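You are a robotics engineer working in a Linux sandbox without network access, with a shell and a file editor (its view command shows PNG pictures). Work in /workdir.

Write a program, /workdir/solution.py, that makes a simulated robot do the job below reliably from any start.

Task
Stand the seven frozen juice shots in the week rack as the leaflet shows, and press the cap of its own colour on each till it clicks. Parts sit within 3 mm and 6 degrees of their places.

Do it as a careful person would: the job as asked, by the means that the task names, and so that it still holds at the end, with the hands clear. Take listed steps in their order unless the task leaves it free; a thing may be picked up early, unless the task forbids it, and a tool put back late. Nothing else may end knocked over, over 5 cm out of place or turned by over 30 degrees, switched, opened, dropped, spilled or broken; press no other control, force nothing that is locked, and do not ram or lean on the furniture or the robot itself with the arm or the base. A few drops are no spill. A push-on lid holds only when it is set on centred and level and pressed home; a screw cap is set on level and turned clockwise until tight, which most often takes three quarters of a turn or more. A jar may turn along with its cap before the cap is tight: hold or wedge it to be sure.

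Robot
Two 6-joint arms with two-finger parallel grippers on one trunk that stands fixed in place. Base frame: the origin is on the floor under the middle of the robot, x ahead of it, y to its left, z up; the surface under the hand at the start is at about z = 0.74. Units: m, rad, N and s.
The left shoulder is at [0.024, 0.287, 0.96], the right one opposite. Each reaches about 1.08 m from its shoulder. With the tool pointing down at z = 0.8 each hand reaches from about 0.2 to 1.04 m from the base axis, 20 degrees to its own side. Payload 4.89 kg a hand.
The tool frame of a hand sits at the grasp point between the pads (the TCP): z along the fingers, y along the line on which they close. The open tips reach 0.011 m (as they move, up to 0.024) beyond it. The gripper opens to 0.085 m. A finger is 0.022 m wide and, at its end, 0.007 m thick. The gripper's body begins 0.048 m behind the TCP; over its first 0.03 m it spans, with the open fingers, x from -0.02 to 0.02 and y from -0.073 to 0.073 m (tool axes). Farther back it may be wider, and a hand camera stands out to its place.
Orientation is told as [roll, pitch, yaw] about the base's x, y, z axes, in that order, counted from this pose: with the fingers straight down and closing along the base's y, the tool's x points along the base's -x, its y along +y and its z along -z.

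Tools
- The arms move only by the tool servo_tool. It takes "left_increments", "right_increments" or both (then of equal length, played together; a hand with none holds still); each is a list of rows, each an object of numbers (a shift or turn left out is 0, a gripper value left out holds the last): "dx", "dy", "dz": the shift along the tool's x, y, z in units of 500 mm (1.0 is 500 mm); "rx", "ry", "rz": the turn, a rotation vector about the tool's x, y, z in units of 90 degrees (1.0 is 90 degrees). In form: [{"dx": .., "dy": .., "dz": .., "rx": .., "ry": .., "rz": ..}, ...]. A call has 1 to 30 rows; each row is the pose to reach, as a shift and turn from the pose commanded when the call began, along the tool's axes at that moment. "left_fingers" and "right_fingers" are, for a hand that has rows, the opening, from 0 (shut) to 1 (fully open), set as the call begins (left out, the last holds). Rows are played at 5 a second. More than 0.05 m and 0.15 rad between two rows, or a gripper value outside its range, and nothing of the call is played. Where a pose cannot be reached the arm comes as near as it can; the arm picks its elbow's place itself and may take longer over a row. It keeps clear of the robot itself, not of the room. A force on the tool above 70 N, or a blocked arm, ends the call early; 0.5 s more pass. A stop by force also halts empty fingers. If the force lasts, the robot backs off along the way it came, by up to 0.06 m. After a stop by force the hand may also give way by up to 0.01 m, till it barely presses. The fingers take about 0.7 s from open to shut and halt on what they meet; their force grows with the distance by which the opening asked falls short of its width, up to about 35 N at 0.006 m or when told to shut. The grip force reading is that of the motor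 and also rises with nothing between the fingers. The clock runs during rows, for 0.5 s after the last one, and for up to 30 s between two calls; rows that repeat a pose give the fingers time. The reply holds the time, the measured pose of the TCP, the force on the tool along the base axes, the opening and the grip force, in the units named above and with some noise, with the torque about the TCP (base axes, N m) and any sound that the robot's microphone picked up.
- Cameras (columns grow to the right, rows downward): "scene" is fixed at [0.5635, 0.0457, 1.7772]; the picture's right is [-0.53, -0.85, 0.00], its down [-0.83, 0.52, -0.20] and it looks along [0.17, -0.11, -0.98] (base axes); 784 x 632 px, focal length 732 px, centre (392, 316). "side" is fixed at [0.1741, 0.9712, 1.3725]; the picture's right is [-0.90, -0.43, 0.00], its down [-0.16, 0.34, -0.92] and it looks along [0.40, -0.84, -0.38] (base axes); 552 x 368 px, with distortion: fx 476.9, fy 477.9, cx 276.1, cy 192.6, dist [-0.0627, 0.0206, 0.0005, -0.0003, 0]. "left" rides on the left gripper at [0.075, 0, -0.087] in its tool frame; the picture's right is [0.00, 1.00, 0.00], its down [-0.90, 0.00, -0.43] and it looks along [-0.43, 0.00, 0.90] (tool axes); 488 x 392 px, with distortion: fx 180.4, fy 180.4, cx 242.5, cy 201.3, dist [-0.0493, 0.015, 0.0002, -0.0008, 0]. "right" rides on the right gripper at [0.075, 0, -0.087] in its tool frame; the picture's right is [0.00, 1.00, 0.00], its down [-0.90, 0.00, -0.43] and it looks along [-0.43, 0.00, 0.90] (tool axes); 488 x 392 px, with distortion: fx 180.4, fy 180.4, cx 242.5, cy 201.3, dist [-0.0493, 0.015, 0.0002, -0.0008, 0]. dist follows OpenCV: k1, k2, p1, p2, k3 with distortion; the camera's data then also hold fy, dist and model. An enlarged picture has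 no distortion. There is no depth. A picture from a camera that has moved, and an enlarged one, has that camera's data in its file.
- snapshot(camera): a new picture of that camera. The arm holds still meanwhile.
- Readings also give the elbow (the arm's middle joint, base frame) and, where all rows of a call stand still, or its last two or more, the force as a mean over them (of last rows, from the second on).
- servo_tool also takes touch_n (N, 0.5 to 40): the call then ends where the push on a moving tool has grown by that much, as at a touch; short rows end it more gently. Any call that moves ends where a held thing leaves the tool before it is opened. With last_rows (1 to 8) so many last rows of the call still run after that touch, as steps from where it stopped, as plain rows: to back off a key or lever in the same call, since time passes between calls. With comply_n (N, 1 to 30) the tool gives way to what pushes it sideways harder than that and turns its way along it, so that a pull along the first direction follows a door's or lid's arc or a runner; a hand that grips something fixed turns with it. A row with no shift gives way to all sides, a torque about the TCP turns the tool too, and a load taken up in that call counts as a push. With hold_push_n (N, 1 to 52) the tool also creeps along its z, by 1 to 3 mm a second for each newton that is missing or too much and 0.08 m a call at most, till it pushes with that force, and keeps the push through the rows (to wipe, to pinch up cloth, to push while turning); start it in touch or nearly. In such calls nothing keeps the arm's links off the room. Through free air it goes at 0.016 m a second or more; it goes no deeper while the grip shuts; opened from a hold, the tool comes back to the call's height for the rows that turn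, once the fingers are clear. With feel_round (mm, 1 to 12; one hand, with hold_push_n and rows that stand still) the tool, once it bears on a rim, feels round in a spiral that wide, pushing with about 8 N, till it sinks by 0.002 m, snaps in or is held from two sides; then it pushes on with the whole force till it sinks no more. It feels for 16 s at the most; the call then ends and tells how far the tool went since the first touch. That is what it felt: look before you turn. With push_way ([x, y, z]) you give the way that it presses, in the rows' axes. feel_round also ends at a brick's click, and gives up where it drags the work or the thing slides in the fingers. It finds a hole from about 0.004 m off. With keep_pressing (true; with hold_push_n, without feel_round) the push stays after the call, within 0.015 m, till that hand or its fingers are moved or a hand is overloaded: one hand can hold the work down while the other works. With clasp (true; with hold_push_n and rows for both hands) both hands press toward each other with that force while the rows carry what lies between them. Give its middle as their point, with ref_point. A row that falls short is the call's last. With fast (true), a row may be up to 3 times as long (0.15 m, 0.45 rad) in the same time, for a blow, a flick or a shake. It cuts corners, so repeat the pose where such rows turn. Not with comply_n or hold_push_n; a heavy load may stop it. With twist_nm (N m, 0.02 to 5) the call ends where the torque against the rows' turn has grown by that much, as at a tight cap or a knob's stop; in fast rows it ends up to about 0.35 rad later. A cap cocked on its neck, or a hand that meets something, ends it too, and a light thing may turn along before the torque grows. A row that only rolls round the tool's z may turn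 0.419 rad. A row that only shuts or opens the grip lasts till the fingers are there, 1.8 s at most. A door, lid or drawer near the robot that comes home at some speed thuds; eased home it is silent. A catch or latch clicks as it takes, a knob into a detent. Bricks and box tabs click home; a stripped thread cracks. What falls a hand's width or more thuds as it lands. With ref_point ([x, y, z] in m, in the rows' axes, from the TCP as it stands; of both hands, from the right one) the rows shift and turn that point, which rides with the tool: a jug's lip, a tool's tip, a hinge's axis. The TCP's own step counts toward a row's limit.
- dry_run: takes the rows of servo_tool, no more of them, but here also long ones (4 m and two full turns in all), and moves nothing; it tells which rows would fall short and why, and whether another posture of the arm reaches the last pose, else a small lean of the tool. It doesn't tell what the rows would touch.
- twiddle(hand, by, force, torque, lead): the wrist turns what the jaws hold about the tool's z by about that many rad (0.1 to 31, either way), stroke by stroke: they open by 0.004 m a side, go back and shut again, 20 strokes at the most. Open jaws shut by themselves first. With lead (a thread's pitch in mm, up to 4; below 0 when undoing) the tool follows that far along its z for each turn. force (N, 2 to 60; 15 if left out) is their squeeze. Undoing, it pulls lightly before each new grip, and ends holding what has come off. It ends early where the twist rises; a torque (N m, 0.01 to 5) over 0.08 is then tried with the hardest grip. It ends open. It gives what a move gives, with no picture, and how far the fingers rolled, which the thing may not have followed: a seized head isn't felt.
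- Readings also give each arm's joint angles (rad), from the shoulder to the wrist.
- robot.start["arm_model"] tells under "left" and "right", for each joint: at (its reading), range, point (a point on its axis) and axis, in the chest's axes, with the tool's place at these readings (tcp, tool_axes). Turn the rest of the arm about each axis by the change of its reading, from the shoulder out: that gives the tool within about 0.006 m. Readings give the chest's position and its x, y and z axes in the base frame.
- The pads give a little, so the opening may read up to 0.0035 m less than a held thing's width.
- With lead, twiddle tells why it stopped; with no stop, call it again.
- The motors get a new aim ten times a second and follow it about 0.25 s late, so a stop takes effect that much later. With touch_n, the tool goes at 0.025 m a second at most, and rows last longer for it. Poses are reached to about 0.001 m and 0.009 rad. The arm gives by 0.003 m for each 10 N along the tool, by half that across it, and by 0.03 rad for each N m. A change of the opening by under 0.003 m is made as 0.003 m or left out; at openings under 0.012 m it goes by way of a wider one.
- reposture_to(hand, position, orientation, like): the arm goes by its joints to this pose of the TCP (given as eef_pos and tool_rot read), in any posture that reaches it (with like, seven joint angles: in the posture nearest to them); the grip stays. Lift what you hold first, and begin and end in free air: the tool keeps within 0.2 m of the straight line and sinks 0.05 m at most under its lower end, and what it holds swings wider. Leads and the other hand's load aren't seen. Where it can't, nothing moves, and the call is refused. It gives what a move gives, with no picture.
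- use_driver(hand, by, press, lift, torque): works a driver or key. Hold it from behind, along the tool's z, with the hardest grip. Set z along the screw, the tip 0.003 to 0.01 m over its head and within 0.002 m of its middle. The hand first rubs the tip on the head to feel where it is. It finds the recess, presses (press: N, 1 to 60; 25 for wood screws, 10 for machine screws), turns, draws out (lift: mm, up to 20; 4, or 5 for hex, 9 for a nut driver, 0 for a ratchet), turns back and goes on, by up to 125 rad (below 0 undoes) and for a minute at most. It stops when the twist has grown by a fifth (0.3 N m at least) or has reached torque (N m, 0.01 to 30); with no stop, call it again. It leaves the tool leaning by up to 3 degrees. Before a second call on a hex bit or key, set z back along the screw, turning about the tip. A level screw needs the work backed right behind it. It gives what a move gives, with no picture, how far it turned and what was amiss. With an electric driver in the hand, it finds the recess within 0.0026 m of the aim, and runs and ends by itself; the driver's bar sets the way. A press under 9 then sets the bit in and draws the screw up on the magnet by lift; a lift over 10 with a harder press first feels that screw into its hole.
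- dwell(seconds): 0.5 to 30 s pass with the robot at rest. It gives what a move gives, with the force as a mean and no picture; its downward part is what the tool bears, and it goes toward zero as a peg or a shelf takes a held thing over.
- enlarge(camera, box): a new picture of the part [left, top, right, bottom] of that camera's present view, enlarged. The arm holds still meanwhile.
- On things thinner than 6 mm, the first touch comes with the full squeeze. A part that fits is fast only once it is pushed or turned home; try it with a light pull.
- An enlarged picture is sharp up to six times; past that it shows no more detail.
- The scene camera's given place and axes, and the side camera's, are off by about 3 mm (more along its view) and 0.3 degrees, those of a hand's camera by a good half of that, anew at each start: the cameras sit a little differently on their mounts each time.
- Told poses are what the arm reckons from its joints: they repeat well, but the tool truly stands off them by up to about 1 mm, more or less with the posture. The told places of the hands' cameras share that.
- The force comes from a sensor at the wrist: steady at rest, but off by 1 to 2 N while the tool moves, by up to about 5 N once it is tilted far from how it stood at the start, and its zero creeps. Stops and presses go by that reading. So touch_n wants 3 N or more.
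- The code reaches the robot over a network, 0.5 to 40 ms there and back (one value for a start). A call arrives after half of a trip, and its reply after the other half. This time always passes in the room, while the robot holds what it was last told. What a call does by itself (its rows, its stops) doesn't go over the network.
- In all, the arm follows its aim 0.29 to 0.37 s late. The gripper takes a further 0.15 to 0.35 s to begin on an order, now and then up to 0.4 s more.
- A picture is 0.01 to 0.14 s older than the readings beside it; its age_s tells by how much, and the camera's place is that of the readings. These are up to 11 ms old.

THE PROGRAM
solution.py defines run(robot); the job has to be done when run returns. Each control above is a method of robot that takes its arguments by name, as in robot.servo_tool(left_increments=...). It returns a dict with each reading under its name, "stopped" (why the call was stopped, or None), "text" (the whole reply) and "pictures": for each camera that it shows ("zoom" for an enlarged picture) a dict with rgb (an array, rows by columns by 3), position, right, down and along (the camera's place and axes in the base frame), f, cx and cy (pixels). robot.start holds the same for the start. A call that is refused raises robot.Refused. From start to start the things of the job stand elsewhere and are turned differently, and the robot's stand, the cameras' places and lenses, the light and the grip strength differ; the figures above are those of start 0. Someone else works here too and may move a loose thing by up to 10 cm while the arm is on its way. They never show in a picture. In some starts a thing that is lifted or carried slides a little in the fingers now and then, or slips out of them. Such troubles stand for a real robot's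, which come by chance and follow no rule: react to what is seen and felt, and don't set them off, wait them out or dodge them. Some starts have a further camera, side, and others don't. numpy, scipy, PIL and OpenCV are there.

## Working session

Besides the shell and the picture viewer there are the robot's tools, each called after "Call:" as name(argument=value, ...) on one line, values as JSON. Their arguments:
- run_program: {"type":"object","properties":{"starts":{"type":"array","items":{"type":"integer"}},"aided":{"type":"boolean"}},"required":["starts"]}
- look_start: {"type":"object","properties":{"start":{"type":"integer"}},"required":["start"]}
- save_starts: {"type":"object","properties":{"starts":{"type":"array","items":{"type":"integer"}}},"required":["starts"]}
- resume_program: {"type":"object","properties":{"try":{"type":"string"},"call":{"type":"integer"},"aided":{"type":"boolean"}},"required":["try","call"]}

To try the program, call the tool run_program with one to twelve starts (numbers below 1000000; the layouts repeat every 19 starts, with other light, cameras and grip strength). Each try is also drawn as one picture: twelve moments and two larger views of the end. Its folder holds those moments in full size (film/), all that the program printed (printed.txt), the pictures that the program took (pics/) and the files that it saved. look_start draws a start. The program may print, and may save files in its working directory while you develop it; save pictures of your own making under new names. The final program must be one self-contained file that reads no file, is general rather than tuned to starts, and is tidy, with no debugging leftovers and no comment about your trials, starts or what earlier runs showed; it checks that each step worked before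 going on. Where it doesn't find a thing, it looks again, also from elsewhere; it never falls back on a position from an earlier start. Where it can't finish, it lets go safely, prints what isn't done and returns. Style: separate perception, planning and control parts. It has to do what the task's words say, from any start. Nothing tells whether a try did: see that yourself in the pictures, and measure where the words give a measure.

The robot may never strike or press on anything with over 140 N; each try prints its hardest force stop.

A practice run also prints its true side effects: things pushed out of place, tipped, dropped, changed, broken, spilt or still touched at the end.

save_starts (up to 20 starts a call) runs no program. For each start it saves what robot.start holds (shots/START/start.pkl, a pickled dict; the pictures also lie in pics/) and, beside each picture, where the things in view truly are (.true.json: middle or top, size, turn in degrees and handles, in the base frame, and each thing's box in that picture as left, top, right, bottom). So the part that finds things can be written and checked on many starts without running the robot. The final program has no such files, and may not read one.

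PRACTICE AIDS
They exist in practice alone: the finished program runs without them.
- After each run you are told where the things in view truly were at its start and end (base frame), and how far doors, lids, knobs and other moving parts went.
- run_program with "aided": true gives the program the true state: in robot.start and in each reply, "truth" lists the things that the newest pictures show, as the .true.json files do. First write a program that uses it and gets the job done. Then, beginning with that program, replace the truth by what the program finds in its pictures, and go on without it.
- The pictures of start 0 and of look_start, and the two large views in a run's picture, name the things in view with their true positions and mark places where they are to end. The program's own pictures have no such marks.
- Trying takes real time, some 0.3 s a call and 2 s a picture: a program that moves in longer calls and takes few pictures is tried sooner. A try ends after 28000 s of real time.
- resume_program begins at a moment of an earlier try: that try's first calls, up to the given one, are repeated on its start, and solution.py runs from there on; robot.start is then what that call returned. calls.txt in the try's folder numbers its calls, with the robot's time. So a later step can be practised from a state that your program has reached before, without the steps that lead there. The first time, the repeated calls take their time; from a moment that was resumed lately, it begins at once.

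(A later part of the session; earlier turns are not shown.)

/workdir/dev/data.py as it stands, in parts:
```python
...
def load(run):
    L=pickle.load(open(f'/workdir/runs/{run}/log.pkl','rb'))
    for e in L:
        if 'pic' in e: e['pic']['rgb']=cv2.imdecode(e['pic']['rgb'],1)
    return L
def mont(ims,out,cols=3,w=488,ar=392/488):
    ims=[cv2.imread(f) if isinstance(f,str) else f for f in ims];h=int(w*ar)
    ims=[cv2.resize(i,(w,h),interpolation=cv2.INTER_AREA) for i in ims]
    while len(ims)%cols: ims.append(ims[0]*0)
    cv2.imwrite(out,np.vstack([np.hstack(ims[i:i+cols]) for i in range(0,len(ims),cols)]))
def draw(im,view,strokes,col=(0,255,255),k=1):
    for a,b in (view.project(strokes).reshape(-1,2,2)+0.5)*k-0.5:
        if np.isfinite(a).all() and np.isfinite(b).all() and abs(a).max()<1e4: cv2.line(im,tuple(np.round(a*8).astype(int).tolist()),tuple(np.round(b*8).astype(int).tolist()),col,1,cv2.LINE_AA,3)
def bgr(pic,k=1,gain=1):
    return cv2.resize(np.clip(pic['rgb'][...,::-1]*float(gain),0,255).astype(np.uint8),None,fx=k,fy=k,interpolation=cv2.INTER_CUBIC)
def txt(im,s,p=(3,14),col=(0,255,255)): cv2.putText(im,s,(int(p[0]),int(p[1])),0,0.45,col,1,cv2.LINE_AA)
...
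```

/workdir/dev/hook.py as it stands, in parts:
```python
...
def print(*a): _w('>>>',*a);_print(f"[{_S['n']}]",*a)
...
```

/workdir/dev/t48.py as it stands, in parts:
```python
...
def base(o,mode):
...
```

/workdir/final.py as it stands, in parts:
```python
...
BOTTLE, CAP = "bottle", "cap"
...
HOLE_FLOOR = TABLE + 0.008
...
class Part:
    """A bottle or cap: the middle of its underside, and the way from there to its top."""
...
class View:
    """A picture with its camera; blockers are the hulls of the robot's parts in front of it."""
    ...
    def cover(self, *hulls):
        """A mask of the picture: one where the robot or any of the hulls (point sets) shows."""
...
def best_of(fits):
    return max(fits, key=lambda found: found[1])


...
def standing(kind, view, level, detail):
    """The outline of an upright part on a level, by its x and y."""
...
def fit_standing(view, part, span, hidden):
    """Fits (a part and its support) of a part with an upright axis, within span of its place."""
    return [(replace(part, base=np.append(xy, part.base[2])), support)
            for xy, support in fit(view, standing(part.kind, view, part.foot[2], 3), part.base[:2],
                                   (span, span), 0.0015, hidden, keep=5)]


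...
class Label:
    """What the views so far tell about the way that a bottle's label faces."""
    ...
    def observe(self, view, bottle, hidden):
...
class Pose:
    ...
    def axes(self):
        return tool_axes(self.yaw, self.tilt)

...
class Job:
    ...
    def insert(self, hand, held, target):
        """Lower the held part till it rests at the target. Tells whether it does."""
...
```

View /tmp/a.png

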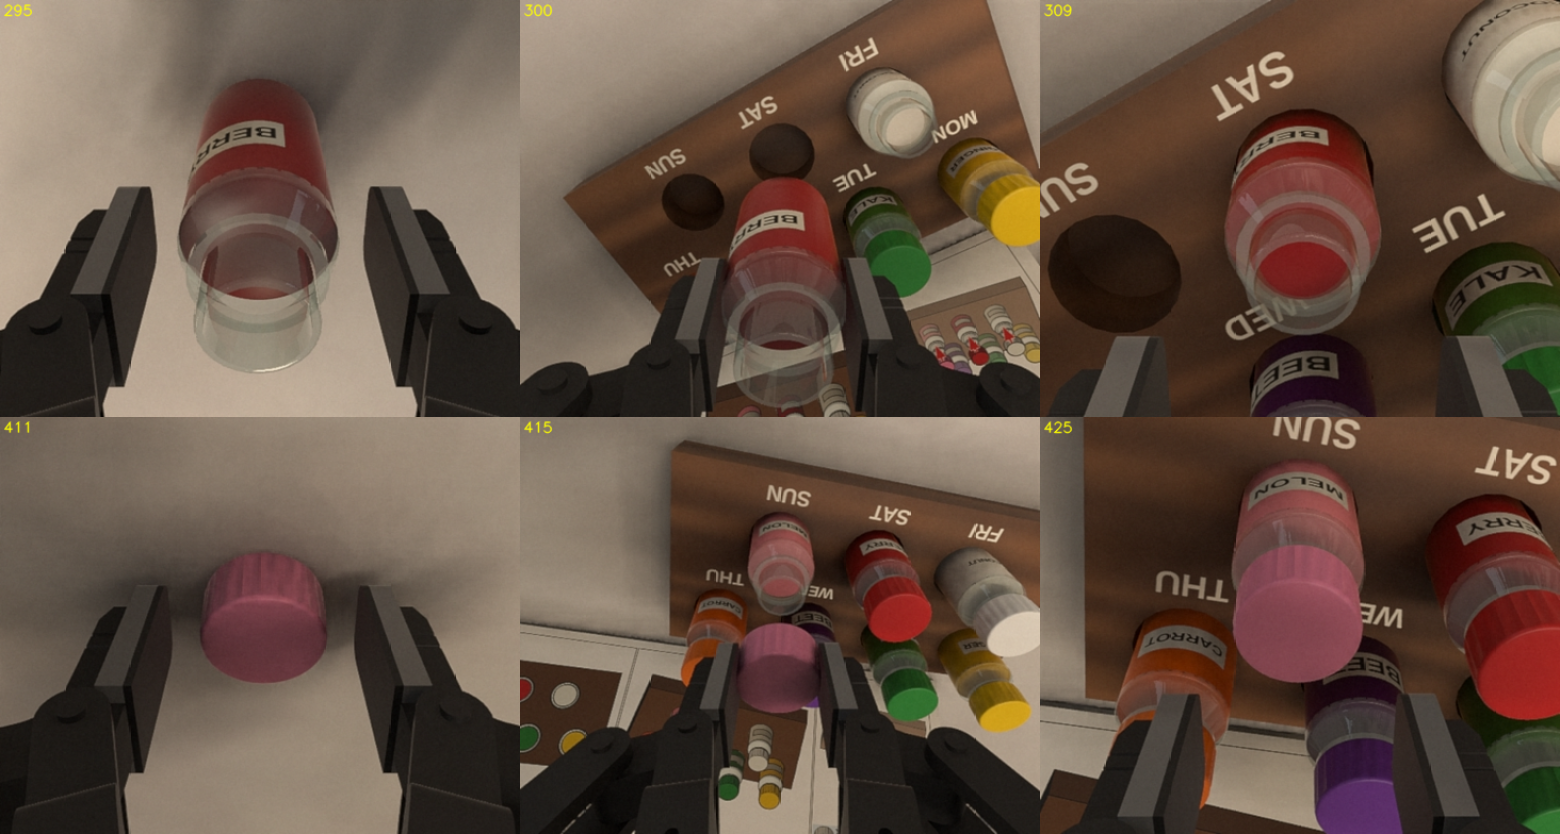

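```bash
cd /workdir && cat > /tmp/m.py <<'E'
import sys;sys.path.insert(0,'dev');sys.path.insert(0,'.')
from data import *
import final as F
def pic(n,run='022_start213'):
    j=json.load(open(f'runs/{run}/pics/{n:03d}_zoom.json'));j['rgb']=cv2.imread(f'runs/{run}/pics/{n:03d}_zoom.png')[...,::-1];return j
print({k:v for k,v in pic(425).items() if k!='rgb'})
ims=[]
for n in [334,338,343,348,356,360]:
    im=cv2.imread(f'runs/022_start213/pics/{n:03d}_zoom.png');txt(im,str(n));ims.append(im)
mont(ims,'/tmp/a.png',3,520)
E
python3 /tmp/m.py
```

```text
{'position': [0.7308, -0.0619, 0.954], 'right': [-0.1724, 0.985, -0.001], 'down': [0.8007, 0.1406, 0.5823], 'along': [0.5738, 0.0996, -0.8129], 'f': 612.2, 'cx': 241.8, 'cy': 200.2, 'age_s': 0.039}
```

View /tmp/a.png

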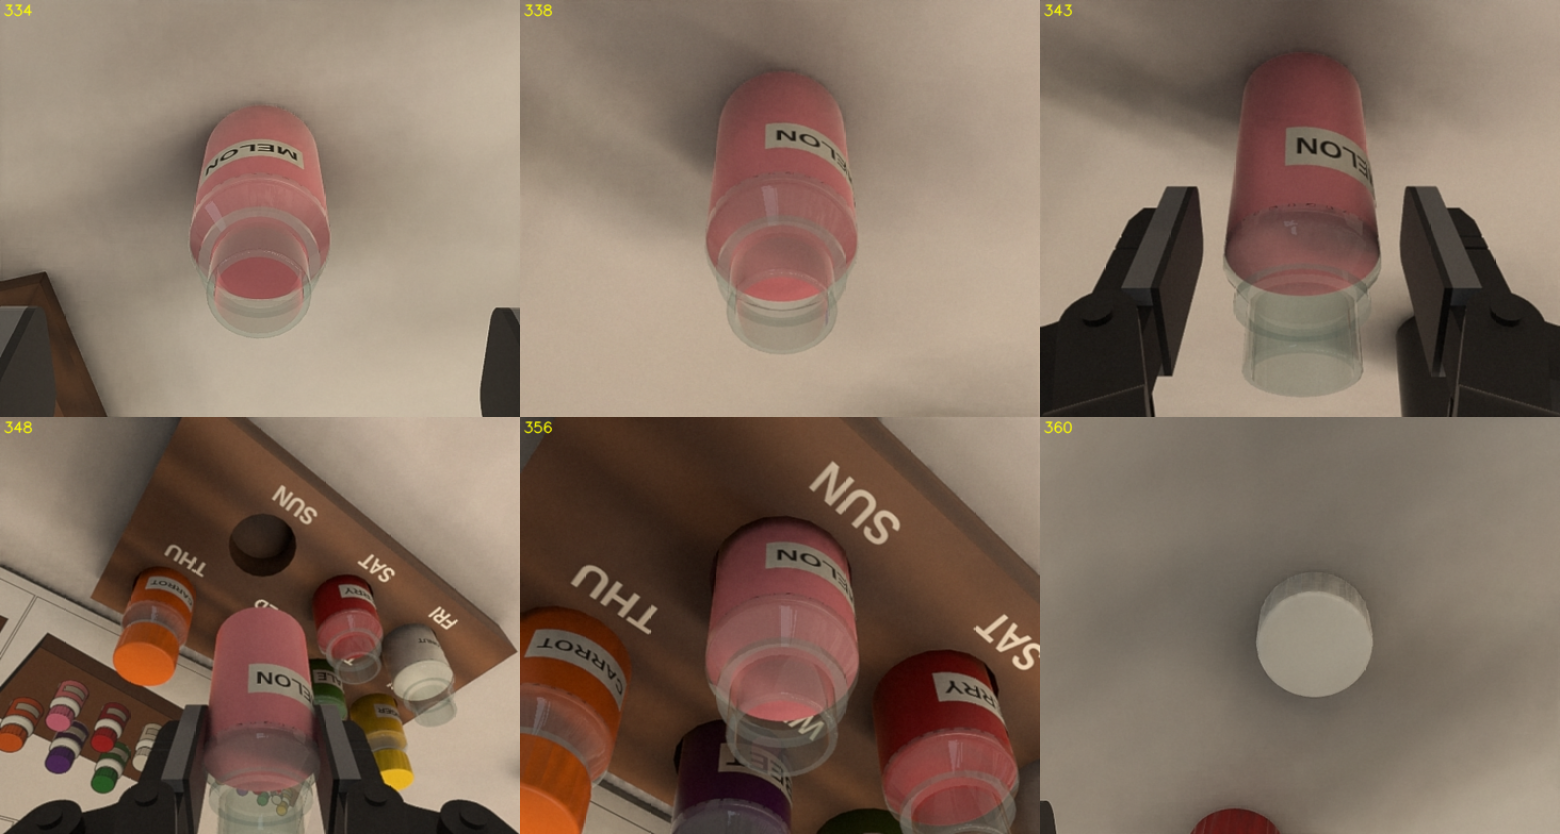

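```bash
cd /workdir && cat > /tmp/m.py <<'E'
import sys;sys.path.insert(0,'dev');sys.path.insert(0,'.')
from data import *
import final as F
from final import *
def pic(n,run='022_start213'):
    j=json.load(open(f'runs/{run}/pics/{n:03d}_zoom.json'));j['rgb']=cv2.imread(f'runs/{run}/pics/{n:03d}_zoom.png')[...,::-1];return j
for n in (356,390,400,415,425):
    v=View(pic(n))
    # crude: search the pink bottle near the ray through the picture's middle of 425
    p=Part(BOTTLE,'pink',np.array([0.83,-0.045,HOLE_FLOOR]))
    if n==356:
        d=v.axes[2];t=(0.79-v.origin[2])/d[2];g=v.origin+t*d;g[2]=HOLE_FLOOR
    b,s=best_of(fit_standing(v,replace(p,base=g),0.02 if n==356 else 0.008,v.cover()))
    if n==356: g=b.base
    L=Label('pink');L.observe(v,b,v.cover())
    print(n,b.base,round(s,2),round(np.degrees(L.way),1),np.degrees(L.doubt).round(1))
E
python3 /tmp/m.py
```

```text
356 [ 0.86809314 -0.02315001  0.748     ] 0.51 -89.0 5.0
390 [ 0.86040564 -0.01696251  0.748     ] 0.51 165.5 2.5
400 [ 0.86959314 -0.01921251  0.748     ] 0.41 170.5 12.5
415 [ 0.86303064 -0.02671251  0.748     ] 0.5 116.0 20.0
425 [ 0.87690564 -0.01658751  0.748     ] 0.49 -161.0 4.0
```

```bash
cd /workdir && cat > /tmp/m.py <<'E'
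import sys;sys.path.insert(0,'dev');sys.path.insert(0,'.')
from data import *
import final as F
from final import *
def pic(n,run='022_start213'):
    j=json.load(open(f'runs/{run}/pics/{n:03d}_zoom.json'));j['rgb']=cv2.imread(f'runs/{run}/pics/{n:03d}_zoom.png')[...,::-1];return j
ims=[]
for n,px in ((356,(245,150)),(415,(244,115)),(425,(242,100))):
    P=pic(n);v=View(P)
    d=v.axes.T@np.append((np.array(px)-v.centre)/v.focal,1);t=(0.795-v.origin[2])/d[2];g=v.origin+t*d;g[2]=HOLE_FLOOR
    p=Part(BOTTLE,'pink',g)
    b,s=best_of(fit_standing(v,p,0.02,v.cover()))
    L=Label('pink');L.observe(v,b,v.cover())
    print(n,b.base,round(s,2),round(np.degrees(L.way),1),np.degrees(L.doubt).round(1))
    im=bgr(P);draw(im,v,standing(BOTTLE,v,HOLE_FLOOR,3)(b.base[:2]));ims.append(im)
mont(ims,'/tmp/a.png',3,520)
E
python3 /tmp/m.py
```

```text
356 [ 0.81851775 -0.04596458  0.748     ] 0.65 -179.0 2.0
415 [ 0.81983946 -0.04552471  0.748     ] 0.69 171.1 24.1
425 [ 0.81818256 -0.04676736  0.748     ] 0.41 -169.5 7.5
```

View /tmp/a.png

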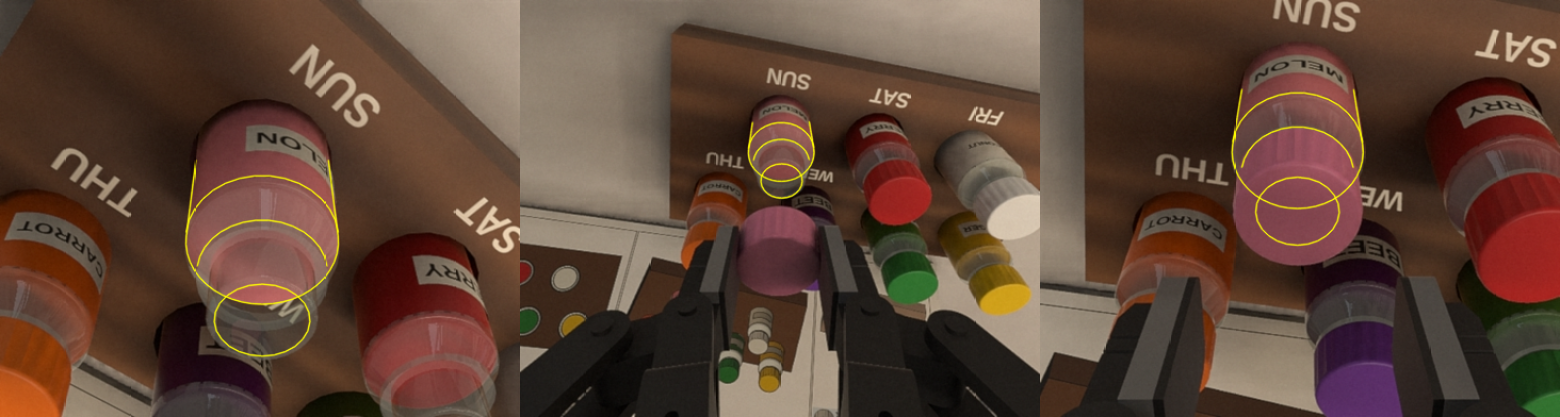

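```bash
cd /workdir && cat dev/p3_plan.py
```

```text
# ======================================================================================
# Planning
# ======================================================================================

TRAVEL_TIPS = CLUTTER_TOP + 0.012   # empty fingers travel this high
CARRY_HEIGHT = {BOTTLE: CLUTTER_TOP, CAP: CLUTTER_TOP + 0.02}
MIN_GAP, GOOD_GAP = 0.002, 0.02     # clearance that is needed, and that is liked
PICK_OPENING = {BOTTLE: 0.049, CAP: 0.046}
RELEASE_OPENING = {BOTTLE: 0.043, CAP: 0.038}
LOOK_OPENING = 0.07
YAWS = np.radians(np.arange(-180, 180, 5))
TILTS = np.radians([0, 10, 18, 26, 34, 42])
SWING_TILTS = np.radians([34, 42, 50, 58])
PARK = np.array([0.36, 0.39, 0.95])     # a resting left hand; the right one rests opposite
PARKED_RADIUS = 0.09


def tool_axes(yaw, tilt):
    """Axes of a hand that closes level, its fingers leaning by tilt toward heading yaw."""
    yaw, tilt = np.broadcast_arrays(yaw, tilt)
    ahead, left = heading(yaw), heading(yaw + np.pi / 2)
    along = np.sin(tilt)[..., None] * ahead - np.cos(tilt)[..., None] * UP
    return np.stack([np.cross(left, along), left, along], -1)


@dataclass
class Pose:
    """One hand pose, or many of them when tcp and yaw are arrays."""
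    tcp: np.ndarray
    yaw: float
    tilt: float

    def __getitem__(self, index):
        return Pose(self.tcp[index], self.yaw[index], self.tilt)

    @property
    def axes(self):
        return tool_axes(self.yaw, self.tilt)

    def shifted(self, shift):
        return replace(self, tcp=self.tcp + shift)

    def at_height(self, z):
        return self.shifted(np.multiply.outer(z - self.tcp[..., 2], UP))

    def to_base(self, points):
        return self.tcp[..., None, :] + np.einsum("...ij,nj->...ni", self.axes, points)


class Reach:
    """What one arm can reach in the posture that it starts in, from the arm's model."""

    def __init__(self, model, chest):
        points, axes = np.array(model["point"]) + chest, np.array(model["axis"])
        tcp, across = np.array(model["tcp"]) + chest, axes[1]
        self.base, self.shoulder = np.append(points[0, :2], points[1, 2]), points[1]
        self.offset = (points[5] - self.base) @ across
        self.hand_length = abs((tcp - points[5]) @ axes[6])
        self.wrist_length = abs((tcp - points[5]) @ axes[5])
        self.links = [np.linalg.norm(np.cross(points[j] - points[i], across))
                      for i, j in ((1, 3), (3, 4))]
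        self.mishaps = []       # poses at which something went wrong; plans rather avoid them
        self.park = Pose(PARK * (1, np.sign(self.base[1]), 1), 0.0, 0.0)

    def bearing(self, point):
        return bearing(point - self.base)

    def unwound(self, pose):
        """The pose with its yaw counted so that the wrist stays within its stops."""
        outward = self.bearing(pose.tcp)
        return replace(pose, yaw=outward + wrap(pose.yaw - outward))

    def solve(self, pose):
        """Whether the poses are reached, and the wrist, forearm and elbow there as balls."""
        axes = pose.axes
        wrist = pose.tcp - self.hand_length * axes[..., 2]
        out = distance(wrist[..., :2], self.base[:2])
        swing = self.bearing(wrist) - np.arcsin(np.clip(self.offset / out, -1, 1))
        ahead, across = heading(swing), heading(swing + np.pi / 2)
        link = unit(np.cross(axes[..., 2], across))
        knuckle = wrist - self.wrist_length * link
        forearm_end = knuckle - self.offset * across
        span = forearm_end - self.base
        stretch = np.linalg.norm(span, axis=-1)
        roll = np.arccos(np.clip(-(axes[..., 0] * link).sum(-1), -1, 1))
        reached = ((stretch < sum(self.links) - 0.012) & ((span * ahead).sum(-1) > 0.1)
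                   & (stretch > 0.2) & (roll < math.radians(163))
                   & (np.abs(pose.yaw - swing) < math.radians(170)))
        upper, lower = self.links
        cosine = (upper ** 2 + stretch ** 2 - lower ** 2) / (2 * upper * stretch)
        rise = np.arctan2(span[..., 2], (span * ahead).sum(-1)) + np.arccos(np.clip(cosine, -1, 1))
        elbow = self.base + upper * (np.cos(rise)[..., None] * ahead + np.sin(rise)[..., None] * UP)
        points = np.stack([wrist, knuckle, forearm_end, (forearm_end + elbow) / 2, elbow], -2)
        return reached, points, np.array([0.062, 0.065, 0.06, 0.05, 0.075])

    def hulls(self, pose):
        """The hand and forearm at a pose, as the hulls that hide things from a camera."""
        balls, (_, points, radii) = hand_balls(FULL_OPENING), self.solve(pose)
        joints = ball_hulls(points, radii + 0.015)
        return [*ball_hulls(pose.to_base(balls[:, :3]), balls[:, 3] + 0.004),
                *map(np.vstack, zip(joints, joints[1:]))]


def prism_gap(outside, top, z):
    """Distance to an upright prism, given the level distance to its outline."""
    above = z - top
    return (np.hypot(np.maximum(outside, 0), np.maximum(above, 0))
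            + np.minimum(np.maximum(outside, above), 0))


def box_outside(local, half):
    over = np.abs(local) - half
    return np.linalg.norm(np.maximum(over, 0), axis=-1) + np.minimum(over.max(-1), 0)


class Room:
    """Everything on the bench that the robot has to stay clear of, but for the spared parts."""

    def __init__(self, bench, *spared):
        self.rack, self.leaflet, self.clutter = bench.rack, bench.leaflet, bench.clutter
        self.parts = [part for part in bench.parts if part.key not in spared]
        sideways = [place[1] for place in bench.last_seen.values()]
        self.right_limit = min(-0.56, min(sideways, default=0.0) - 0.09)
        self.left_limit = max(0.55, max(sideways, default=0.0) + 0.22)

    def gap(self, points, bulky_only=False):
        """Distance from each point to the nearest obstacle other than the table top."""
        y, z = points[..., 1], points[..., 2]
        gap = np.minimum(y - self.right_limit, self.left_limit - y)
        gap = np.minimum(gap, self._leaflet_gap(points))
        low = z < CLUTTER_TOP + 0.09
        gap[low] = np.minimum(gap[low], self._table_things_gap(points[low], bulky_only))
        return gap

    def _leaflet_gap(self, points):
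        local, z = self.leaflet.to_local(points), points[..., 2] - TABLE
        sine, cosine = math.sin(LEAFLET_SLOPE), math.cos(LEAFLET_SLOPE)
        front = np.maximum(z * cosine - local[..., 1] * sine, z - LEAFLET_LENGTH * sine)
        board = prism_gap(np.abs(local[..., 0]) - LEAFLET_WIDTH / 2, 0.0, front)
        return np.minimum(board - 0.005, LEAFLET_DEPTH - local[..., 1])

    def _table_things_gap(self, points, bulky_only):
        z = points[:, 2]
        gap = prism_gap(box_outside(self.rack.to_local(points), RACK_HALF), RACK_TOP, z)
        gap = np.minimum(gap, prism_gap(self.clutter.distance(points, bulky_only), CLUTTER_TOP, z))
        for part in self.parts:
            d = points - part.base
            along = d @ part.axis
            out = np.sqrt(np.maximum((d * d).sum(-1) - along ** 2, 0))
            pieces = ((RADIUS[CAP], HEIGHT[CAP]),) if part.kind == CAP else (
                (RADIUS[BOTTLE], SHOULDER), (NECK_RADIUS, HEIGHT[BOTTLE]))
            for radius, top in pieces:
                gap = np.minimum(gap, prism_gap(out - radius, top / 2, np.abs(along - top / 2)))
        return gap

    def clearance(self, reach, pose, balls):
        """Clearance of hand and arm at the poses; minus infinity where they are not reached."""
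        reached, arm, arm_radii = reach.solve(pose)
        points = np.concatenate([pose.to_base(balls[:, :3]), arm], -2)
        radii = np.concatenate([balls[:, 3], arm_radii])
        reached = reached & ((points[..., 2] - radii).min(-1) > TABLE + 0.001)
        clearance = np.full(np.shape(reached), -np.inf)
        points = points[reached]
        other_arm = np.linspace(reach.shoulder, reach.park.tcp, 4)[:, :2] * (1, -1)
        apart = distance(points[..., None, :2], other_arm).min(-1)
        gap = np.minimum(self.gap(points), apart - PARKED_RADIUS)
        clearance[reached] = (gap - radii).min(-1)
        return clearance


def hover(pose, opening):
    """The pose raised, if need be, till the finger tips are at travelling height."""
    tips = finger_tip(opening) * np.cos(pose.tilt) + 0.011 * np.abs(np.sin(pose.tilt))
    return pose.at_height(np.maximum(pose.tcp[..., 2], TRAVEL_TIPS + tips))


def lift_of(part):
    """How far a part is raised for carrying."""
    return CARRY_HEIGHT[part.kind] - part.foot[2]


def station_cost(room, reach, pose, opening, lift=0.0):
    """Cost of working at each pose and rising from it; infinite where that cannot be done."""
    pose, balls = reach.unwound(pose), hand_balls(opening)
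    top = hover(pose.shifted(lift * UP), opening)
    gap = np.minimum(room.clearance(reach, pose, balls), room.clearance(reach, top, balls))
    tight = np.clip(1 - gap / GOOD_GAP, 0, 1)
    cost = 1.5 * tight ** 2 + 0.1 * (pose.yaw - reach.bearing(pose.tcp)) ** 2
    for mishap in reach.mishaps:
        cost += ((distance(pose.tcp[..., :2], mishap.tcp[:2]) < 0.03)
                 & (np.abs(pose.yaw - mishap.yaw) < 0.4))
    return np.where(gap >= MIN_GAP, cost, np.inf)


# ---- Looks ---------------------------------------------------------------------------

def in_sight(room, poses, point):
    """Whether a hand's camera sees the point from each pose, past the hand and the room."""
    ray = unit(np.einsum("ni,nij->nj", point - poses.tcp, poses.axes) - CAMERA)
    right, down, along = CAMERA_AXES @ ray.T
    balls = finger_balls(LOOK_OPENING)
    ways = balls[:, :3] - CAMERA
    apart = np.arccos(ray @ unit(ways).T) - balls[:, 3] / np.linalg.norm(ways, axis=1)
    eyes = poses.to_base(CAMERA[None])
    line = eyes + np.linspace(0, 0.9, 10)[:, None] * (point - eyes)
    return ((np.abs(right) < 0.8 * along) & (down > -0.65 * along) & (down < 0.15 * along)
            & (apart.min(1) > 0.13) & (room.gap(line, bulky_only=True).min(1) > 0.004))


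def plan_look(room, reaches, point, worth, slanting, busy):
    """A hand's side and pose for a look down at a point, or None.

    worth rates the sides from which the camera may look. A slanting look shows upright faces
    better. The busy hand is liked.
    """
    sides, swivels, ranges = (grid.ravel() for grid in np.meshgrid(
        YAWS[::3], np.radians([-80, -40, 0, 40, 80]), (0.17, 0.2) if slanting else (0.09, 0.115)))
    eyes = point * (1, 1, 0) + ranges[:, None] * heading(sides)
    best, least = None, np.inf
    for (side, reach), tilt in itertools.product(reaches.items(), (0.0, 0.3, 0.6)):
        poses = Pose(eyes, sides + np.pi + swivels, tilt)
        poses = hover(poses.shifted(-poses.axes @ CAMERA), LOOK_OPENING)
        costs = 0.5 * np.abs(swivels) + tilt - 5 * worth(sides) + 0.5 * (side != busy)
        fair = np.flatnonzero(in_sight(room, poses, point) & (costs < least))
        costs = costs[fair] + station_cost(room, reach, poses[fair], LOOK_OPENING)
        if costs.min(initial=np.inf) < least:
            best, least = (side, poses[fair[costs.argmin()]]), costs.min()
    return best


# ---- Picks and places ----------------------------------------------------------------

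@dataclass
class Grip:
    """How the pads hold a part that stands: the hand's tilt, and how high they take it."""
    kind: str
    tilt: float
    height: float

    def poses(self, middle, yaws, lean=0.0):
        """The hand on a part with this middle, whose top leans toward the hand's heading."""
        axes = math.cos(lean) * UP + math.sin(lean) * heading(yaws)
        depth = finger_tip(2 * RADIUS[self.kind]) - (0.009 if self.kind == BOTTLE else 0.006)
        held_at = middle + (self.height - HEIGHT[self.kind] / 2) * axes
        tilt = self.tilt - lean
        return Pose(held_at - depth * tool_axes(yaws, tilt)[..., 2], yaws, tilt)


def grips(kind, tilts):
    """The grips for a kind of part, each with a cost: upright and deep ones are best."""
    for tilt in tilts:
        if kind == CAP:
            yield Grip(kind, tilt, 0.0092 + 0.006 * abs(math.sin(tilt))), 2.0 * abs(tilt)
        else:
            for height, cost in ((0.049, 0.0), (0.054, 0.15), (0.058, 0.5)):
                yield Grip(kind, tilt, height), abs(tilt) + cost


@dataclass
class Hop:
    """One pick and place: the hand, its poses at both ends, and the part as it then rests."""
    side: str
    pick: Pose
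    place: Pose
    goal: Part
    cost: float

    @property
    def turn(self):
        return wrap(self.place.yaw - self.pick.yaw)

    def with_goal_of(self, part):
        """The hop with its goal worked out from how the hand holds the part at the pick."""
        held = part.to_tool(self.pick.tcp, self.pick.axes)
        return replace(self, goal=held.to_base(self.place.tcp, self.place.axes))


def cheapest_hop(room, reaches, part, goal, choices):
    """The best hop, or None, among choices of (picks, places, the cost of each such pair)."""
    best = None
    for (picks, places, costs), (side, reach) in itertools.product(choices, reaches.items()):
        least = best.cost if best else np.inf
        if costs.min() >= least:
            continue
        costs = costs + station_cost(room, reach, picks, PICK_OPENING[part.kind],
                                     lift_of(part))[:, None]
        if costs.min() >= least:
            continue
        costs = costs + station_cost(room, reach, places, RELEASE_OPENING[part.kind], lift_of(goal))
        i, j = np.unravel_index(costs.argmin(), costs.shape)
        if costs[i, j] < least:
            best = Hop(side, picks[i], places[j], goal, costs[i, j])
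    return best


def plan_hop(room, reaches, part, foot, turn=None, slack=0.0):
    """The best way to move a standing part to a place, or None.

    turn is the angle by which the part has to turn on the way (None: any will do).
    With slack, a hop may miss that angle, at a cost of slack for each radian.
    """
    goal, miss = part.moved_to(foot), np.abs(wrap(np.subtract.outer(YAWS, YAWS)))
    if turn is None:
        pairing = 0.05 * miss
    else:
        pairing = slack * miss if slack else np.where(miss < 1e-6, 0.0, np.inf)
    choices = [(grip.poses(part.middle, YAWS), grip.poses(goal.middle, YAWS + (turn or 0.0)),
                cost + pairing) for grip, cost in grips(part.kind, TILTS)]
    return cheapest_hop(room, reaches, part, goal, choices)


def plan_swing(room, reaches, part, spot):
    """The best way to set a fallen part on spot a quarter turn nearer to upright, or None."""
    height = HEIGHT[part.kind] / 2 if part.lying else RADIUS[part.kind]
    middle, choices = spot + height * UP, []
    for way in (1, -1):
        for grip, _ in grips(part.kind, way * SWING_TILTS):
            if part.lying:
                yaws = bearing(way * part.axis[None])
                picks, places = (grip.poses(part.middle, yaws, way * np.pi / 2),
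                                 grip.poses(middle, YAWS))
            else:
                picks, places = (grip.poses(part.middle, YAWS),
                                 grip.poses(middle, YAWS, way * np.pi / 2))
            steepest = max(abs(picks.tilt), abs(places.tilt))
            turns = np.abs(wrap(np.subtract.outer(picks.yaw, places.yaw)))
            choices.append((picks, places, 2 * steepest + 10 * grip.height + 0.1 * turns))
    hop = cheapest_hop(room, reaches, part, Part(*part.key, spot), choices)
    return hop and hop.with_goal_of(part)


def plan_shift(room, reaches, part, spot):
    """The best way to lay a lying part on spot with its top toward the robot, or None."""
    goal, choices = part.moved_to(spot), []
    holds = [(0.0, 0.009, 0.0)] if part.kind == BOTTLE else [
        (0.0, 0.006, 0.0), (np.pi / 2, 0.003, 0.3), (np.pi / 2, -0.0095, 0.6)]
    for (across, below, cost), tilt in itertools.product(holds, (*TILTS, *-TILTS[1:])):
        yaws = bearing(part.axis) + across + np.array([0.0, np.pi])
        depth = finger_tip(part.width(heading(yaws[0] + np.pi / 2))) - below
        picks, places = (Pose(middle - depth * tool_axes(ways, tilt)[..., 2], ways, tilt)
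                         for middle, ways in ((part.middle, yaws), (goal.middle, YAWS)))
        askew = np.abs(wrap(bearing(-part.axis) + YAWS - yaws[:, None]))
        choices.append((picks, places, cost + abs(tilt) + 0.3 * askew))
    hop = cheapest_hop(room, reaches, part, goal, choices)
    return hop and hop.with_goal_of(part)


def free_spots(room, near):
    """A few free places on the table that both hands reach: roomy, and near the given point."""
    x, y = np.meshgrid(np.arange(0.48, 0.76, 0.02), np.arange(-0.24, 0.25, 0.02))
    spots = np.column_stack([x.ravel(), y.ravel(), np.full(x.size, TABLE)])
    merits = np.minimum(room.gap(spots + 0.01 * UP), 0.085) - 0.1 * distance(spots, near)
    for _ in range(4):
        spot = spots[merits.argmax()]
        merits[distance(spots, spot) < 0.07] = -np.inf
        yield spot


def first_plan(plans):
    return next(filter(None, plans), None)


def plans_aside(room, reaches, part, near, turn=None):
    """Ways to move a part to a free spot as it rests, a standing one turned by about that angle."""
    return filter(None, (plan_shift(room, reaches, part, spot) if part.lying
                         else plan_hop(room, reaches, part, spot, turn, slack=0.5)
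                         for spot in free_spots(room, near)))


def plan_righting(room, reaches, part):
    """The swing that rights a fallen part, else a hop to where it can be swung, or None."""
    def swing(fallen):
        return first_plan(plan_swing(room, reaches, fallen, spot)
                          for spot in free_spots(room, fallen.base))

    direct = swing(part)
    shifts = [] if direct else list(plans_aside(room, reaches, part, part.base))
    return direct or first_plan(hop for hop in shifts if swing(hop.goal)) or first_plan(shifts)


def plan_seating(room, reaches, part, seat, turn):
    """The hop to the seat if that goes well, else the first of two by way of a free spot."""
    direct = plan_hop(room, reaches, part, seat, turn)
    if direct and direct.cost < 2.0:
        return direct
    first = first_plan(plans_aside(room, reaches, part, (part.base + seat) / 2, turn))
    if not (first and direct):
        return first or direct
    second = plan_hop(room, reaches, first.goal, seat, turn and turn - first.turn)
    return first if second and max(first.cost, second.cost) + 0.8 < direct.cost else direct


def plan_press(room, reaches, part, stroke=np.zeros(3)):
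    """A hand's side and pose whose shut finger tips touch a part's top, or None.

    The hand has room to go on from there by the stroke.
    """
    choices = []
    for (side, reach), tilt in itertools.product(reaches.items(), TILTS):
        lowest = np.array([0.009 if tilt else 0.0, 0.0, finger_tip(0.0)])
        poses = Pose(part.top - tool_axes(YAWS, tilt) @ lowest, YAWS, tilt)
        costs = 2 * tilt + sum(station_cost(room, reach, poses.shifted(share * stroke), 0.0)
                               for share in (0, 1)) / 2
        if part.lying:
            costs += np.abs(heading(YAWS) @ part.axis) * 0.5
        choices.append((costs.min(), side, poses[costs.argmin()]))
    cost, side, pose = min(choices, key=lambda choice: choice[0])
    return (side, pose) if np.isfinite(cost) else None


def roomiest_stroke(room, part):
    """The short level stroke that takes a part farthest from the things that hem it in."""
    strokes = 0.03 * heading(YAWS)
    gaps = room.gap(part_balls(part)[:, :3] + np.linspace(0, strokes, 4)[1:, :, None])
    return strokes[np.minimum(gaps.min(-1), 0.04).sum(0).argmax()]


# ---- Routes --------------------------------------------------------------------------

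def blend(start, end, share):
    """Poses on the straight way from start to end."""
    share = np.asarray(share, float)
    return Pose(start.tcp + share[..., None] * (end.tcp - start.tcp),
                start.yaw + share * (end.yaw - start.yaw),
                start.tilt + share * (end.tilt - start.tilt))


def plan_route(room, reach, start, end, balls):
    """Way points from start to end that keep clear of the room, or None."""
    at_ends = room.clearance(reach, blend(start, end, (0.0, 1.0)), balls)
    margin = min(0.009, max(at_ends[0], 0.0), at_ends[1]) - 0.001

    def is_clear(a, b):
        steps = max(distance(b.tcp, a.tcp) / 0.015, abs(b.yaw - a.yaw) / 0.1, 2)
        between = blend(a, b, np.linspace(0, 1, int(steps) + 2)[1:-1])
        return room.clearance(reach, between, balls).min() >= margin

    def drawn_in(pose, by):
        return pose.shifted(-by * heading(reach.bearing(pose.tcp)))

    if np.isinf(margin):
        return None
    if is_clear(start, end):
        return [end]
    for rise in (0.0, 0.03):
        for out, back in sorted(itertools.product((0.0, 0.06, 0.12, 0.2, 0.3), repeat=2), key=sum):
            first = drawn_in(start, out).shifted(rise * UP)
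            second = drawn_in(end, back).shifted(rise * UP)
            for middle in ([], [replace(first, yaw=end.yaw, tilt=end.tilt)],
                           [replace(second, yaw=start.yaw, tilt=start.tilt)]):
                route = [start, first, *middle, second, end]
                if all(is_clear(a, b) for a, b in zip(route, route[1:])):
                    return route[1:]
    return None
```

```bash
cd /workdir && for d in runs/*/; do if [ -f $d/trace.txt ]; then n=$(grep -c "since the first" $d/trace.txt); if [ "$n" != 0 ]; then echo "$d $n $(grep final $d/printed.txt)"; fi; fi; done | tail -30; echo; ls runs/*/trace.txt | wc -l; python3 - <<'E'
import glob,re
for d in sorted(glob.glob('/workdir/runs/017*')+glob.glob('/workdir/runs/022*')):
    L=[l.split() for l in open(d+'/calls.txt') if l[0].isdigit()]
    o=[(b[0],round(float(b[1])-float(a[1]),1)) for a,b in zip(L,L[1:]) if b[3]=='servo_tool' and a[3]=='servo_tool' and float(b[1])-float(a[1])>7.5]
    print(d[-12:],o)
E
```

```text
runs/011_start1/ 1 [365] final 0.7/0/36 0.9/1/36 1.0/-2/36 1.1/0/36 0.7/0/36 1.1/0/36 1.7/1/36
runs/011_start11/ 1 [373] final 1.7/2/36 0.6/1/36 1.0/1/36 0.5/0/36 0.7/2/36 0.2/1/36 1.2/1/36
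runs/011_start12/ 1 [351] final 0.3/1/36 0.2/0/36 1.3/0/36 1.2/0/36 1.2/1/36 1.3/-1/36 1.4/0/36
runs/011_start6/ 1 [391] final 0.6/0/36 1.4/0/36 1.5/-1/36 0.9/-1/36 0.5/0/36 1.8/-2/36 1.2/-1/36
runs/011_start9/ 1 [501] final 0.7/-2/36 0.8/0/-41 0.6/0/36 0.7/0/36 0.4/0/36 0.6/0/36 0.6/0/36
runs/013_start16/ 2 
runs/014_start16/ 1 [1169] final 1.1/-1/36 1.9/-1/36 0.7/2/36 0.4/0/36 1.7/2/36 0.3/1/-11 1.3/1/36
runs/015_start101/ 1 [456] final 0.8/0/36 0.9/-1/36 1.3/-2/36 1.7/-1/36 0.5/2/36 1.3/-2/36 1.7/1/36
runs/016_start36/ 2 [482] final 1.4/0/36 1.4/5/36 1.4/1/36 1.0/0/36 1.0/2/36 1.0/-2/36 1.0/-1/36
runs/016_start56/ 1 [465] final 1.6/0/36 1.5/-1/36 1.0/0/36 1.8/0/36 0.9/0/36 0.7/-2/36 1.5/1/-735
runs/018_start201/ 1 [349] final 0.9/1/36 0.9/1/36 1.5/0/36 0.9/0/36 0.9/0/36 0.8/-1/36 1.1/1/36
runs/018_start211/ 1 [342] final 1.0/0/36 0.8/1/36 1.2/1/36 1.2/2/36 0.8/0/36 1.5/-1/36 1.4/1/36
runs/019_start201/ 1 [417] final 1.7/-12/36 1.7/12/36 1.0/-11/36 1.3/0/36 0.7/-12/36 0.8/0/36 0.6/-11/36
runs/020_start201/ 1 [432] final 1.2/0/36 1.6/12/36 0.6/-13/36 0.9/0/36 0.9/-8/36 1.0/0/36 0.9/-11/36
runs/021_start201/ 1 [547] final 1.8/1/36 0.9/0/36 1.5/0/36 1.0/-1/36 1.4/0/36 1.7/2/36 0.1/-1/36

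61
017_start200 []
017_start201 [('30', 18.4), ('292', 17.3)]
017_start202 []
017_start203 []
017_start204 []
017_start205 []
017_start206 []
017_start207 [('285', 18.5)]
017_start208 []
017_start209 []
017_start210 []
017_start211 [('144', 17.2)]
022_start212 []
022_start213 [('379', 18.1)]
022_start214 []
022_start215 []
022_start216 []
022_start217 []
022_start218 []
022_start224 []
022_start300 []
022_start301 []
022_start302 []
022_start303 []
```

```bash
cd /workdir && for d in 011_start1 011_start11 011_start12 011_start6 011_start9 014_start16 015_start101 016_start36 016_start56 018_start201 018_start211 021_start201; do echo "== $d"; grep -B5 -A2 "since the first" runs/$d/trace.txt | cut -c1-230 | grep -v "hop\|recognise"; done
```

```text
== 011_start1
[231]   confirm 0.012 standing 0.70 d(1.9 1.3 0.0) err(0.2 0.6 0.0) lab 0 doubt 2
[236]   confirm 0.005 standing 0.66 d(0.4 0.2 0.0) err(0.6 0.7 0.0) lab 0 doubt 2
[241]   held held 0.70 rack 0.82 hole 0.85 err(-2.3 -0.6 1.0) lab 0 seat err(-2.1 -0.3) REL(0.1 0.4)
[246]    lower 0.0248 8.0 touch [0.8051 0.0252 0.8356]
[247]    ! stopped in row 10 (left hand): it sank and bears again, or is held from two sides; the com ['the left tool went since the first touch: [0.0, 0.0001, -0.0193]'] F [0.2, 0.3, 1.3] [0.8054, 0.0258, 0.8161]
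[247]   insert True miss (-0.2 -1.1 -0.6)
[251]   confirm 0.005 standing 0.69 d(-1.9 0.8 0.0) err(-2.0 -0.8 0.0) lab 0 doubt 3
== 011_start11
[301]   confirm 0.012 standing 0.74 d(-1.5 -1.1 0.0) err(-2.3 -1.1 0.0)
[304]   confirm 0.005 standing 0.59 d(0.6 -0.2 0.0) err(-1.8 -1.3 0.0)
[308]   held held 0.72 standing 0.59 err(-0.7 -1.1 0.2) seat err(-7.1 1.3) REL(-6.4 2.5)
[313]    lower 0.0177 8.0 touch [0.8302 0.0423 0.857 ]
[314]    !  ['the left tool went since the first touch: [0.0005, 0.0006, -0.0002]'] F [-1.3, 0.0, 8.6] [0.8305, 0.0429, 0.8566]
[314]   insert False miss (-0.9 -0.2 -12.3)
[316]   held held 0.70 standing 0.65 err(-1.2 -2.4 -0.2) seat err(-0.3 -2.4) REL(0.9 0.1)
== 011_start12
[279]   confirm 0.012 standing 0.71 d(0.0 0.2 0.0) err(-0.3 1.0 0.0)
[284]   confirm 0.005 standing 0.54 d(-0.2 -0.6 0.0) err(-0.5 0.4 0.0)
[288]   held held 0.67 standing 0.60 err(-0.0 0.8 -0.5) seat err(-5.9 4.6) REL(-5.9 3.7)
[291]    lower 0.0172 8.0 touch [0.8068 0.048  0.857 ]
[292]    !  ['the left tool went since the first touch: [-0.0006, -0.0002, -0.0001]'] F [0.2, 0.1, 9.4] [0.8066, 0.0478, 0.8567]
[292]   insert False miss (0.2 0.9 -12.1)
[294]   held held 0.67 standing 0.65 err(0.3 0.5 -0.7) seat err(0.9 0.4) REL(0.6 -0.0)
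== 011_start6
[160]   confirm 0.012 standing 0.72 d(0.2 -1.3 0.0) err(-1.2 -1.3 0.0)
[164]   confirm 0.005 standing 0.77 d(-0.2 -0.4 0.0) err(-1.4 -1.7 0.0)
[168]   held held 0.69 standing 0.75 err(0.2 -1.2 0.1) seat err(-0.1 -1.1) REL(-0.3 0.1)
[174]    lower 0.0167 8.0 touch [ 0.9291 -0.0805  0.8566]
[175]    !  ['the right tool went since the first touch: [0.0002, 0.0004, 0.0]'] F [-1.2, 0.2, 7.9] [0.9293, -0.081, 0.8565]
[175]   insert False miss (0.0 -0.4 -11.8)
[177]   held held 0.69 standing 0.75 err(-0.0 -0.9 -0.3) seat err(-1.1 -0.6) REL(-1.1 0.3)
== 011_start9
[67]   confirm 0.012 standing 0.74 d(-0.4 0.9 0.0) err(-0.5 0.3 0.0) lab 0 doubt 1
[72]   confirm 0.005 standing 0.69 d(0.0 0.0 0.0) err(-0.5 0.3 0.0) lab 0 doubt 1
[76]   held held 0.70 rack 0.88 hole 0.89 err(1.8 -0.5 -0.6) lab 0 seat err(1.3 0.1) REL(-0.5 0.6)
[79]    lower 0.0240 8.0 touch [0.8567 0.0157 0.8301]
[80]    !  ['the left tool went since the first touch: [0.0003, -0.0001, 0.0]'] F [-3.2, 2.5, 8.9] [0.8576, 0.0155, 0.8112]
[80]   insert True miss (-0.7 0.4 0.6)
[84]   confirm 0.005 standing 0.77 d(1.9 -0.4 0.0) err(1.1 -0.1 0.0) lab 0 doubt 1
== 014_start16
[68]   confirm 0.012 standing 0.64 d(-2.1 -0.9 0.0) err(-0.8 -3.2 0.0) lab -1 doubt 1
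[71]   confirm 0.005 standing 0.63 d(-0.2 -0.2 0.0) err(-0.9 -3.4 0.0) lab -1 doubt 1
[76]   held held 0.72 rack 0.78 hole 0.82 err(0.7 -0.6 -0.1) lab -0 seat err(0.1 -0.4) REL(-0.5 0.2)
[80]    lower 0.0241 8.0 touch [ 0.8666 -0.042   0.8286]
[81]    !  ['the left tool went since the first touch: [0.0004, 0.0001, 0.0]'] F [-0.8, 0.3, 7.4] [0.8673, -0.0419, 0.8102]
[81]   insert True miss (-0.1 -0.5 0.2)
[85]   confirm 0.005 standing 0.67 d(1.3 0.0 0.0) err(0.4 -0.6 0.0) lab -0 doubt 2
== 015_start101
[381]   confirm 0.012 standing 0.71 d(-0.8 0.0 0.0) err(-0.4 0.6 0.0)
[386]   confirm 0.005 standing 0.59 d(-0.2 -0.6 0.0) err(-0.6 -0.0 0.0)
[390]   held held 0.67 standing 0.61 err(0.2 0.5 -1.2) seat err(-6.3 -2.5) REL(-6.4 -3.0)
[396]    lower 0.0167 8.0 touch [ 0.865  -0.0592  0.8568]
[397]    !  ['the right tool went since the first touch: [-0.0003, -0.0005, -0.0002]'] F [1.0, 0.1, 7.4] [0.8646, -0.0595, 0.8565]
[397]   insert False miss (-0.3 0.2 -11.4)
[399]   held held 0.65 standing 0.67 err(0.4 0.9 -1.3) seat err(0.5 0.8) REL(0.1 -0.1)
== 016_start36
[194]   confirm 0.012 standing 0.74 d(0.0 0.6 0.0) err(0.1 1.4 0.0)
[199]   confirm 0.005 standing 0.71 d(0.4 -0.6 0.0) err(0.4 0.8 0.0)
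[203]   held held 0.71 standing 0.81 err(0.2 1.0 0.2) seat err(0.4 1.7) REL(0.2 0.7)
[208]    lower 0.0178 8.0 touch [0.8444 0.013  0.8568]
[209]    !  ['the left tool went since the first touch: [0.0003, -0.0003, 0.0]'] F [-0.4, 0.9, 8.5] [0.8448, 0.0131, 0.8567]
[209]   insert False miss (-0.3 0.3 -12.7)
[211]   held held 0.73 standing 0.82 err(0.9 0.1 0.5) seat err(0.7 1.5) REL(-0.2 1.4)
[214]    lower 0.0178 8.0 touch [0.8452 0.0131 0.8567]
[215]    !  ['the left tool went since the first touch: [-0.0003, -0.0012, 0.0005]'] F [-0.5, 0.9, 7.4] [0.8452, 0.0121, 0.8571]
[215]   insert False miss (-0.3 1.2 -13.1)
[217]   held held 0.73 standing 0.82 err(0.3 0.8 0.7) seat err(0.4 0.8) REL(0.0 0.1)
== 016_start56
[17]   confirm 0.012 standing 0.65 d(-0.4 -0.8 0.0) err(-0.2 -0.8 0.0) lab 0 doubt 1
[19]   confirm 0.005 standing 0.63 d(-0.2 0.6 0.0) err(-0.4 -0.3 0.0) lab 0 doubt 1
[23]   held held 0.63 rack 0.75 hole 0.86 err(-0.1 -0.7 -0.1) lab 0 seat err(0.8 -2.0) REL(0.9 -1.2)
[26]    lower 0.0241 8.0 touch [0.8239 0.066  0.8303]
[27]    !  ['the left tool went since the first touch: [0.0003, -0.0001, 0.0]'] F [1.5, -0.6, 6.9] [0.8249, 0.0655, 0.8113]
[27]   insert True miss (-1.6 0.2 -0.2)
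[31]   confirm 0.005 standing 0.67 d(1.9 -0.8 0.0) err(0.3 -0.7 0.0) lab -1 doubt 1
== 018_start201
[41]   confirm 0.012 standing 0.71 d(-0.9 1.7 0.0) err(-1.4 -0.6 0.0) lab 0 doubt 1
[46]   confirm 0.005 standing 0.69 d(-0.2 -0.6 0.0) err(-1.6 -1.1 0.0) lab 0 doubt 1
[50]   held held 0.66 rack 0.86 hole 0.86 err(0.4 0.3 -0.1) lab 2 seat err(1.2 0.6) REL(0.8 0.2)
[53]    lower 0.0241 8.0 touch [0.8902 0.0089 0.8285]
[54]    ~~MOVED ginger shot bottle [0.899, 0.064, 0.789] -> [0.902, 0.064, 0.789] tilt 0 yaw -95.0 -97.0
[54]    !  ['the left tool went since the first touch: [0.0004, -0.0001, 0.0]'] F [-2.1, 2.8, 7.6] [0.8911, 0.0088, 0.81]
[54]   insert True miss (-0.4 0.1 0.1)
[58]   confirm 0.005 standing 0.68 d(1.5 -0.6 0.0) err(1.1 0.5 0.0) lab 0 doubt 1
== 018_start211
[135]   confirm 0.012 standing 0.72 d(0.0 0.2 0.0) err(-0.2 0.9 0.0)
[140]   confirm 0.005 standing 0.72 d(0.4 -0.6 0.0) err(0.2 0.3 0.0)
[144]   held held 0.68 standing 0.78 err(0.6 0.2 -0.5) seat err(-0.6 1.2) REL(-1.2 1.0)
[148]    lower 0.0169 8.0 touch [0.8552 0.0315 0.856 ]
[149]    ! stopped in row 10 (left hand): it sank and bears again, or is held from two sides; the com ['the left tool went since the first touch: [-0.0003, -0.0028, -0.0114]'] F [0.1, 1.0, 0.9] [0.855, 0.0289, 0.8449]
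[149]   insert True miss (-0.5 3.1 -0.8)
[150]    !  ['heard: snap'] F [-0.6, 3.6, 16.6] [0.8562, 0.0297, 0.8433]
== 021_start201
[412]    ~~MOVED carrot shot bottle [0.879, -0.115, 0.789] -> [0.877, -0.118, 0.789] tilt 0 yaw -97.0 -99.0
[412]    ~~MOVED yellow bottle cap [0.9, 0.065, 0.825] -> [0.903, 0.061, 0.825] tilt 0 yaw -159.0 -161.0
[412]    ~~MOVED green bottle cap [0.892, 0.004, 0.825] -> [0.894, 0.001, 0.825] tilt 0 yaw -79.0 -81.0
[412]    ~~MOVED purple bottle cap [0.885, -0.056, 0.825] -> [0.886, -0.059, 0.825] tilt 0 yaw -15.0 -16.0
[412]    ~~MOVED orange bottle cap [0.879, -0.115, 0.825] -> [0.877, -0.118, 0.825] tilt 0 yaw -68.0 -69.0
[412]    !  ['the left tool went since the first touch: [0.0003, 0.001, 0.0]'] F [-2.6, -7.9, 7.3] [0.8303, -0.0156, 0.8199]
[412]   insert True miss (-0.2 -0.1 0.0)
[416]   confirm 0.005 standing 0.70 d(0.9 0.0 0.0) err(1.0 -0.2 0.0) lab -1 doubt 2
```

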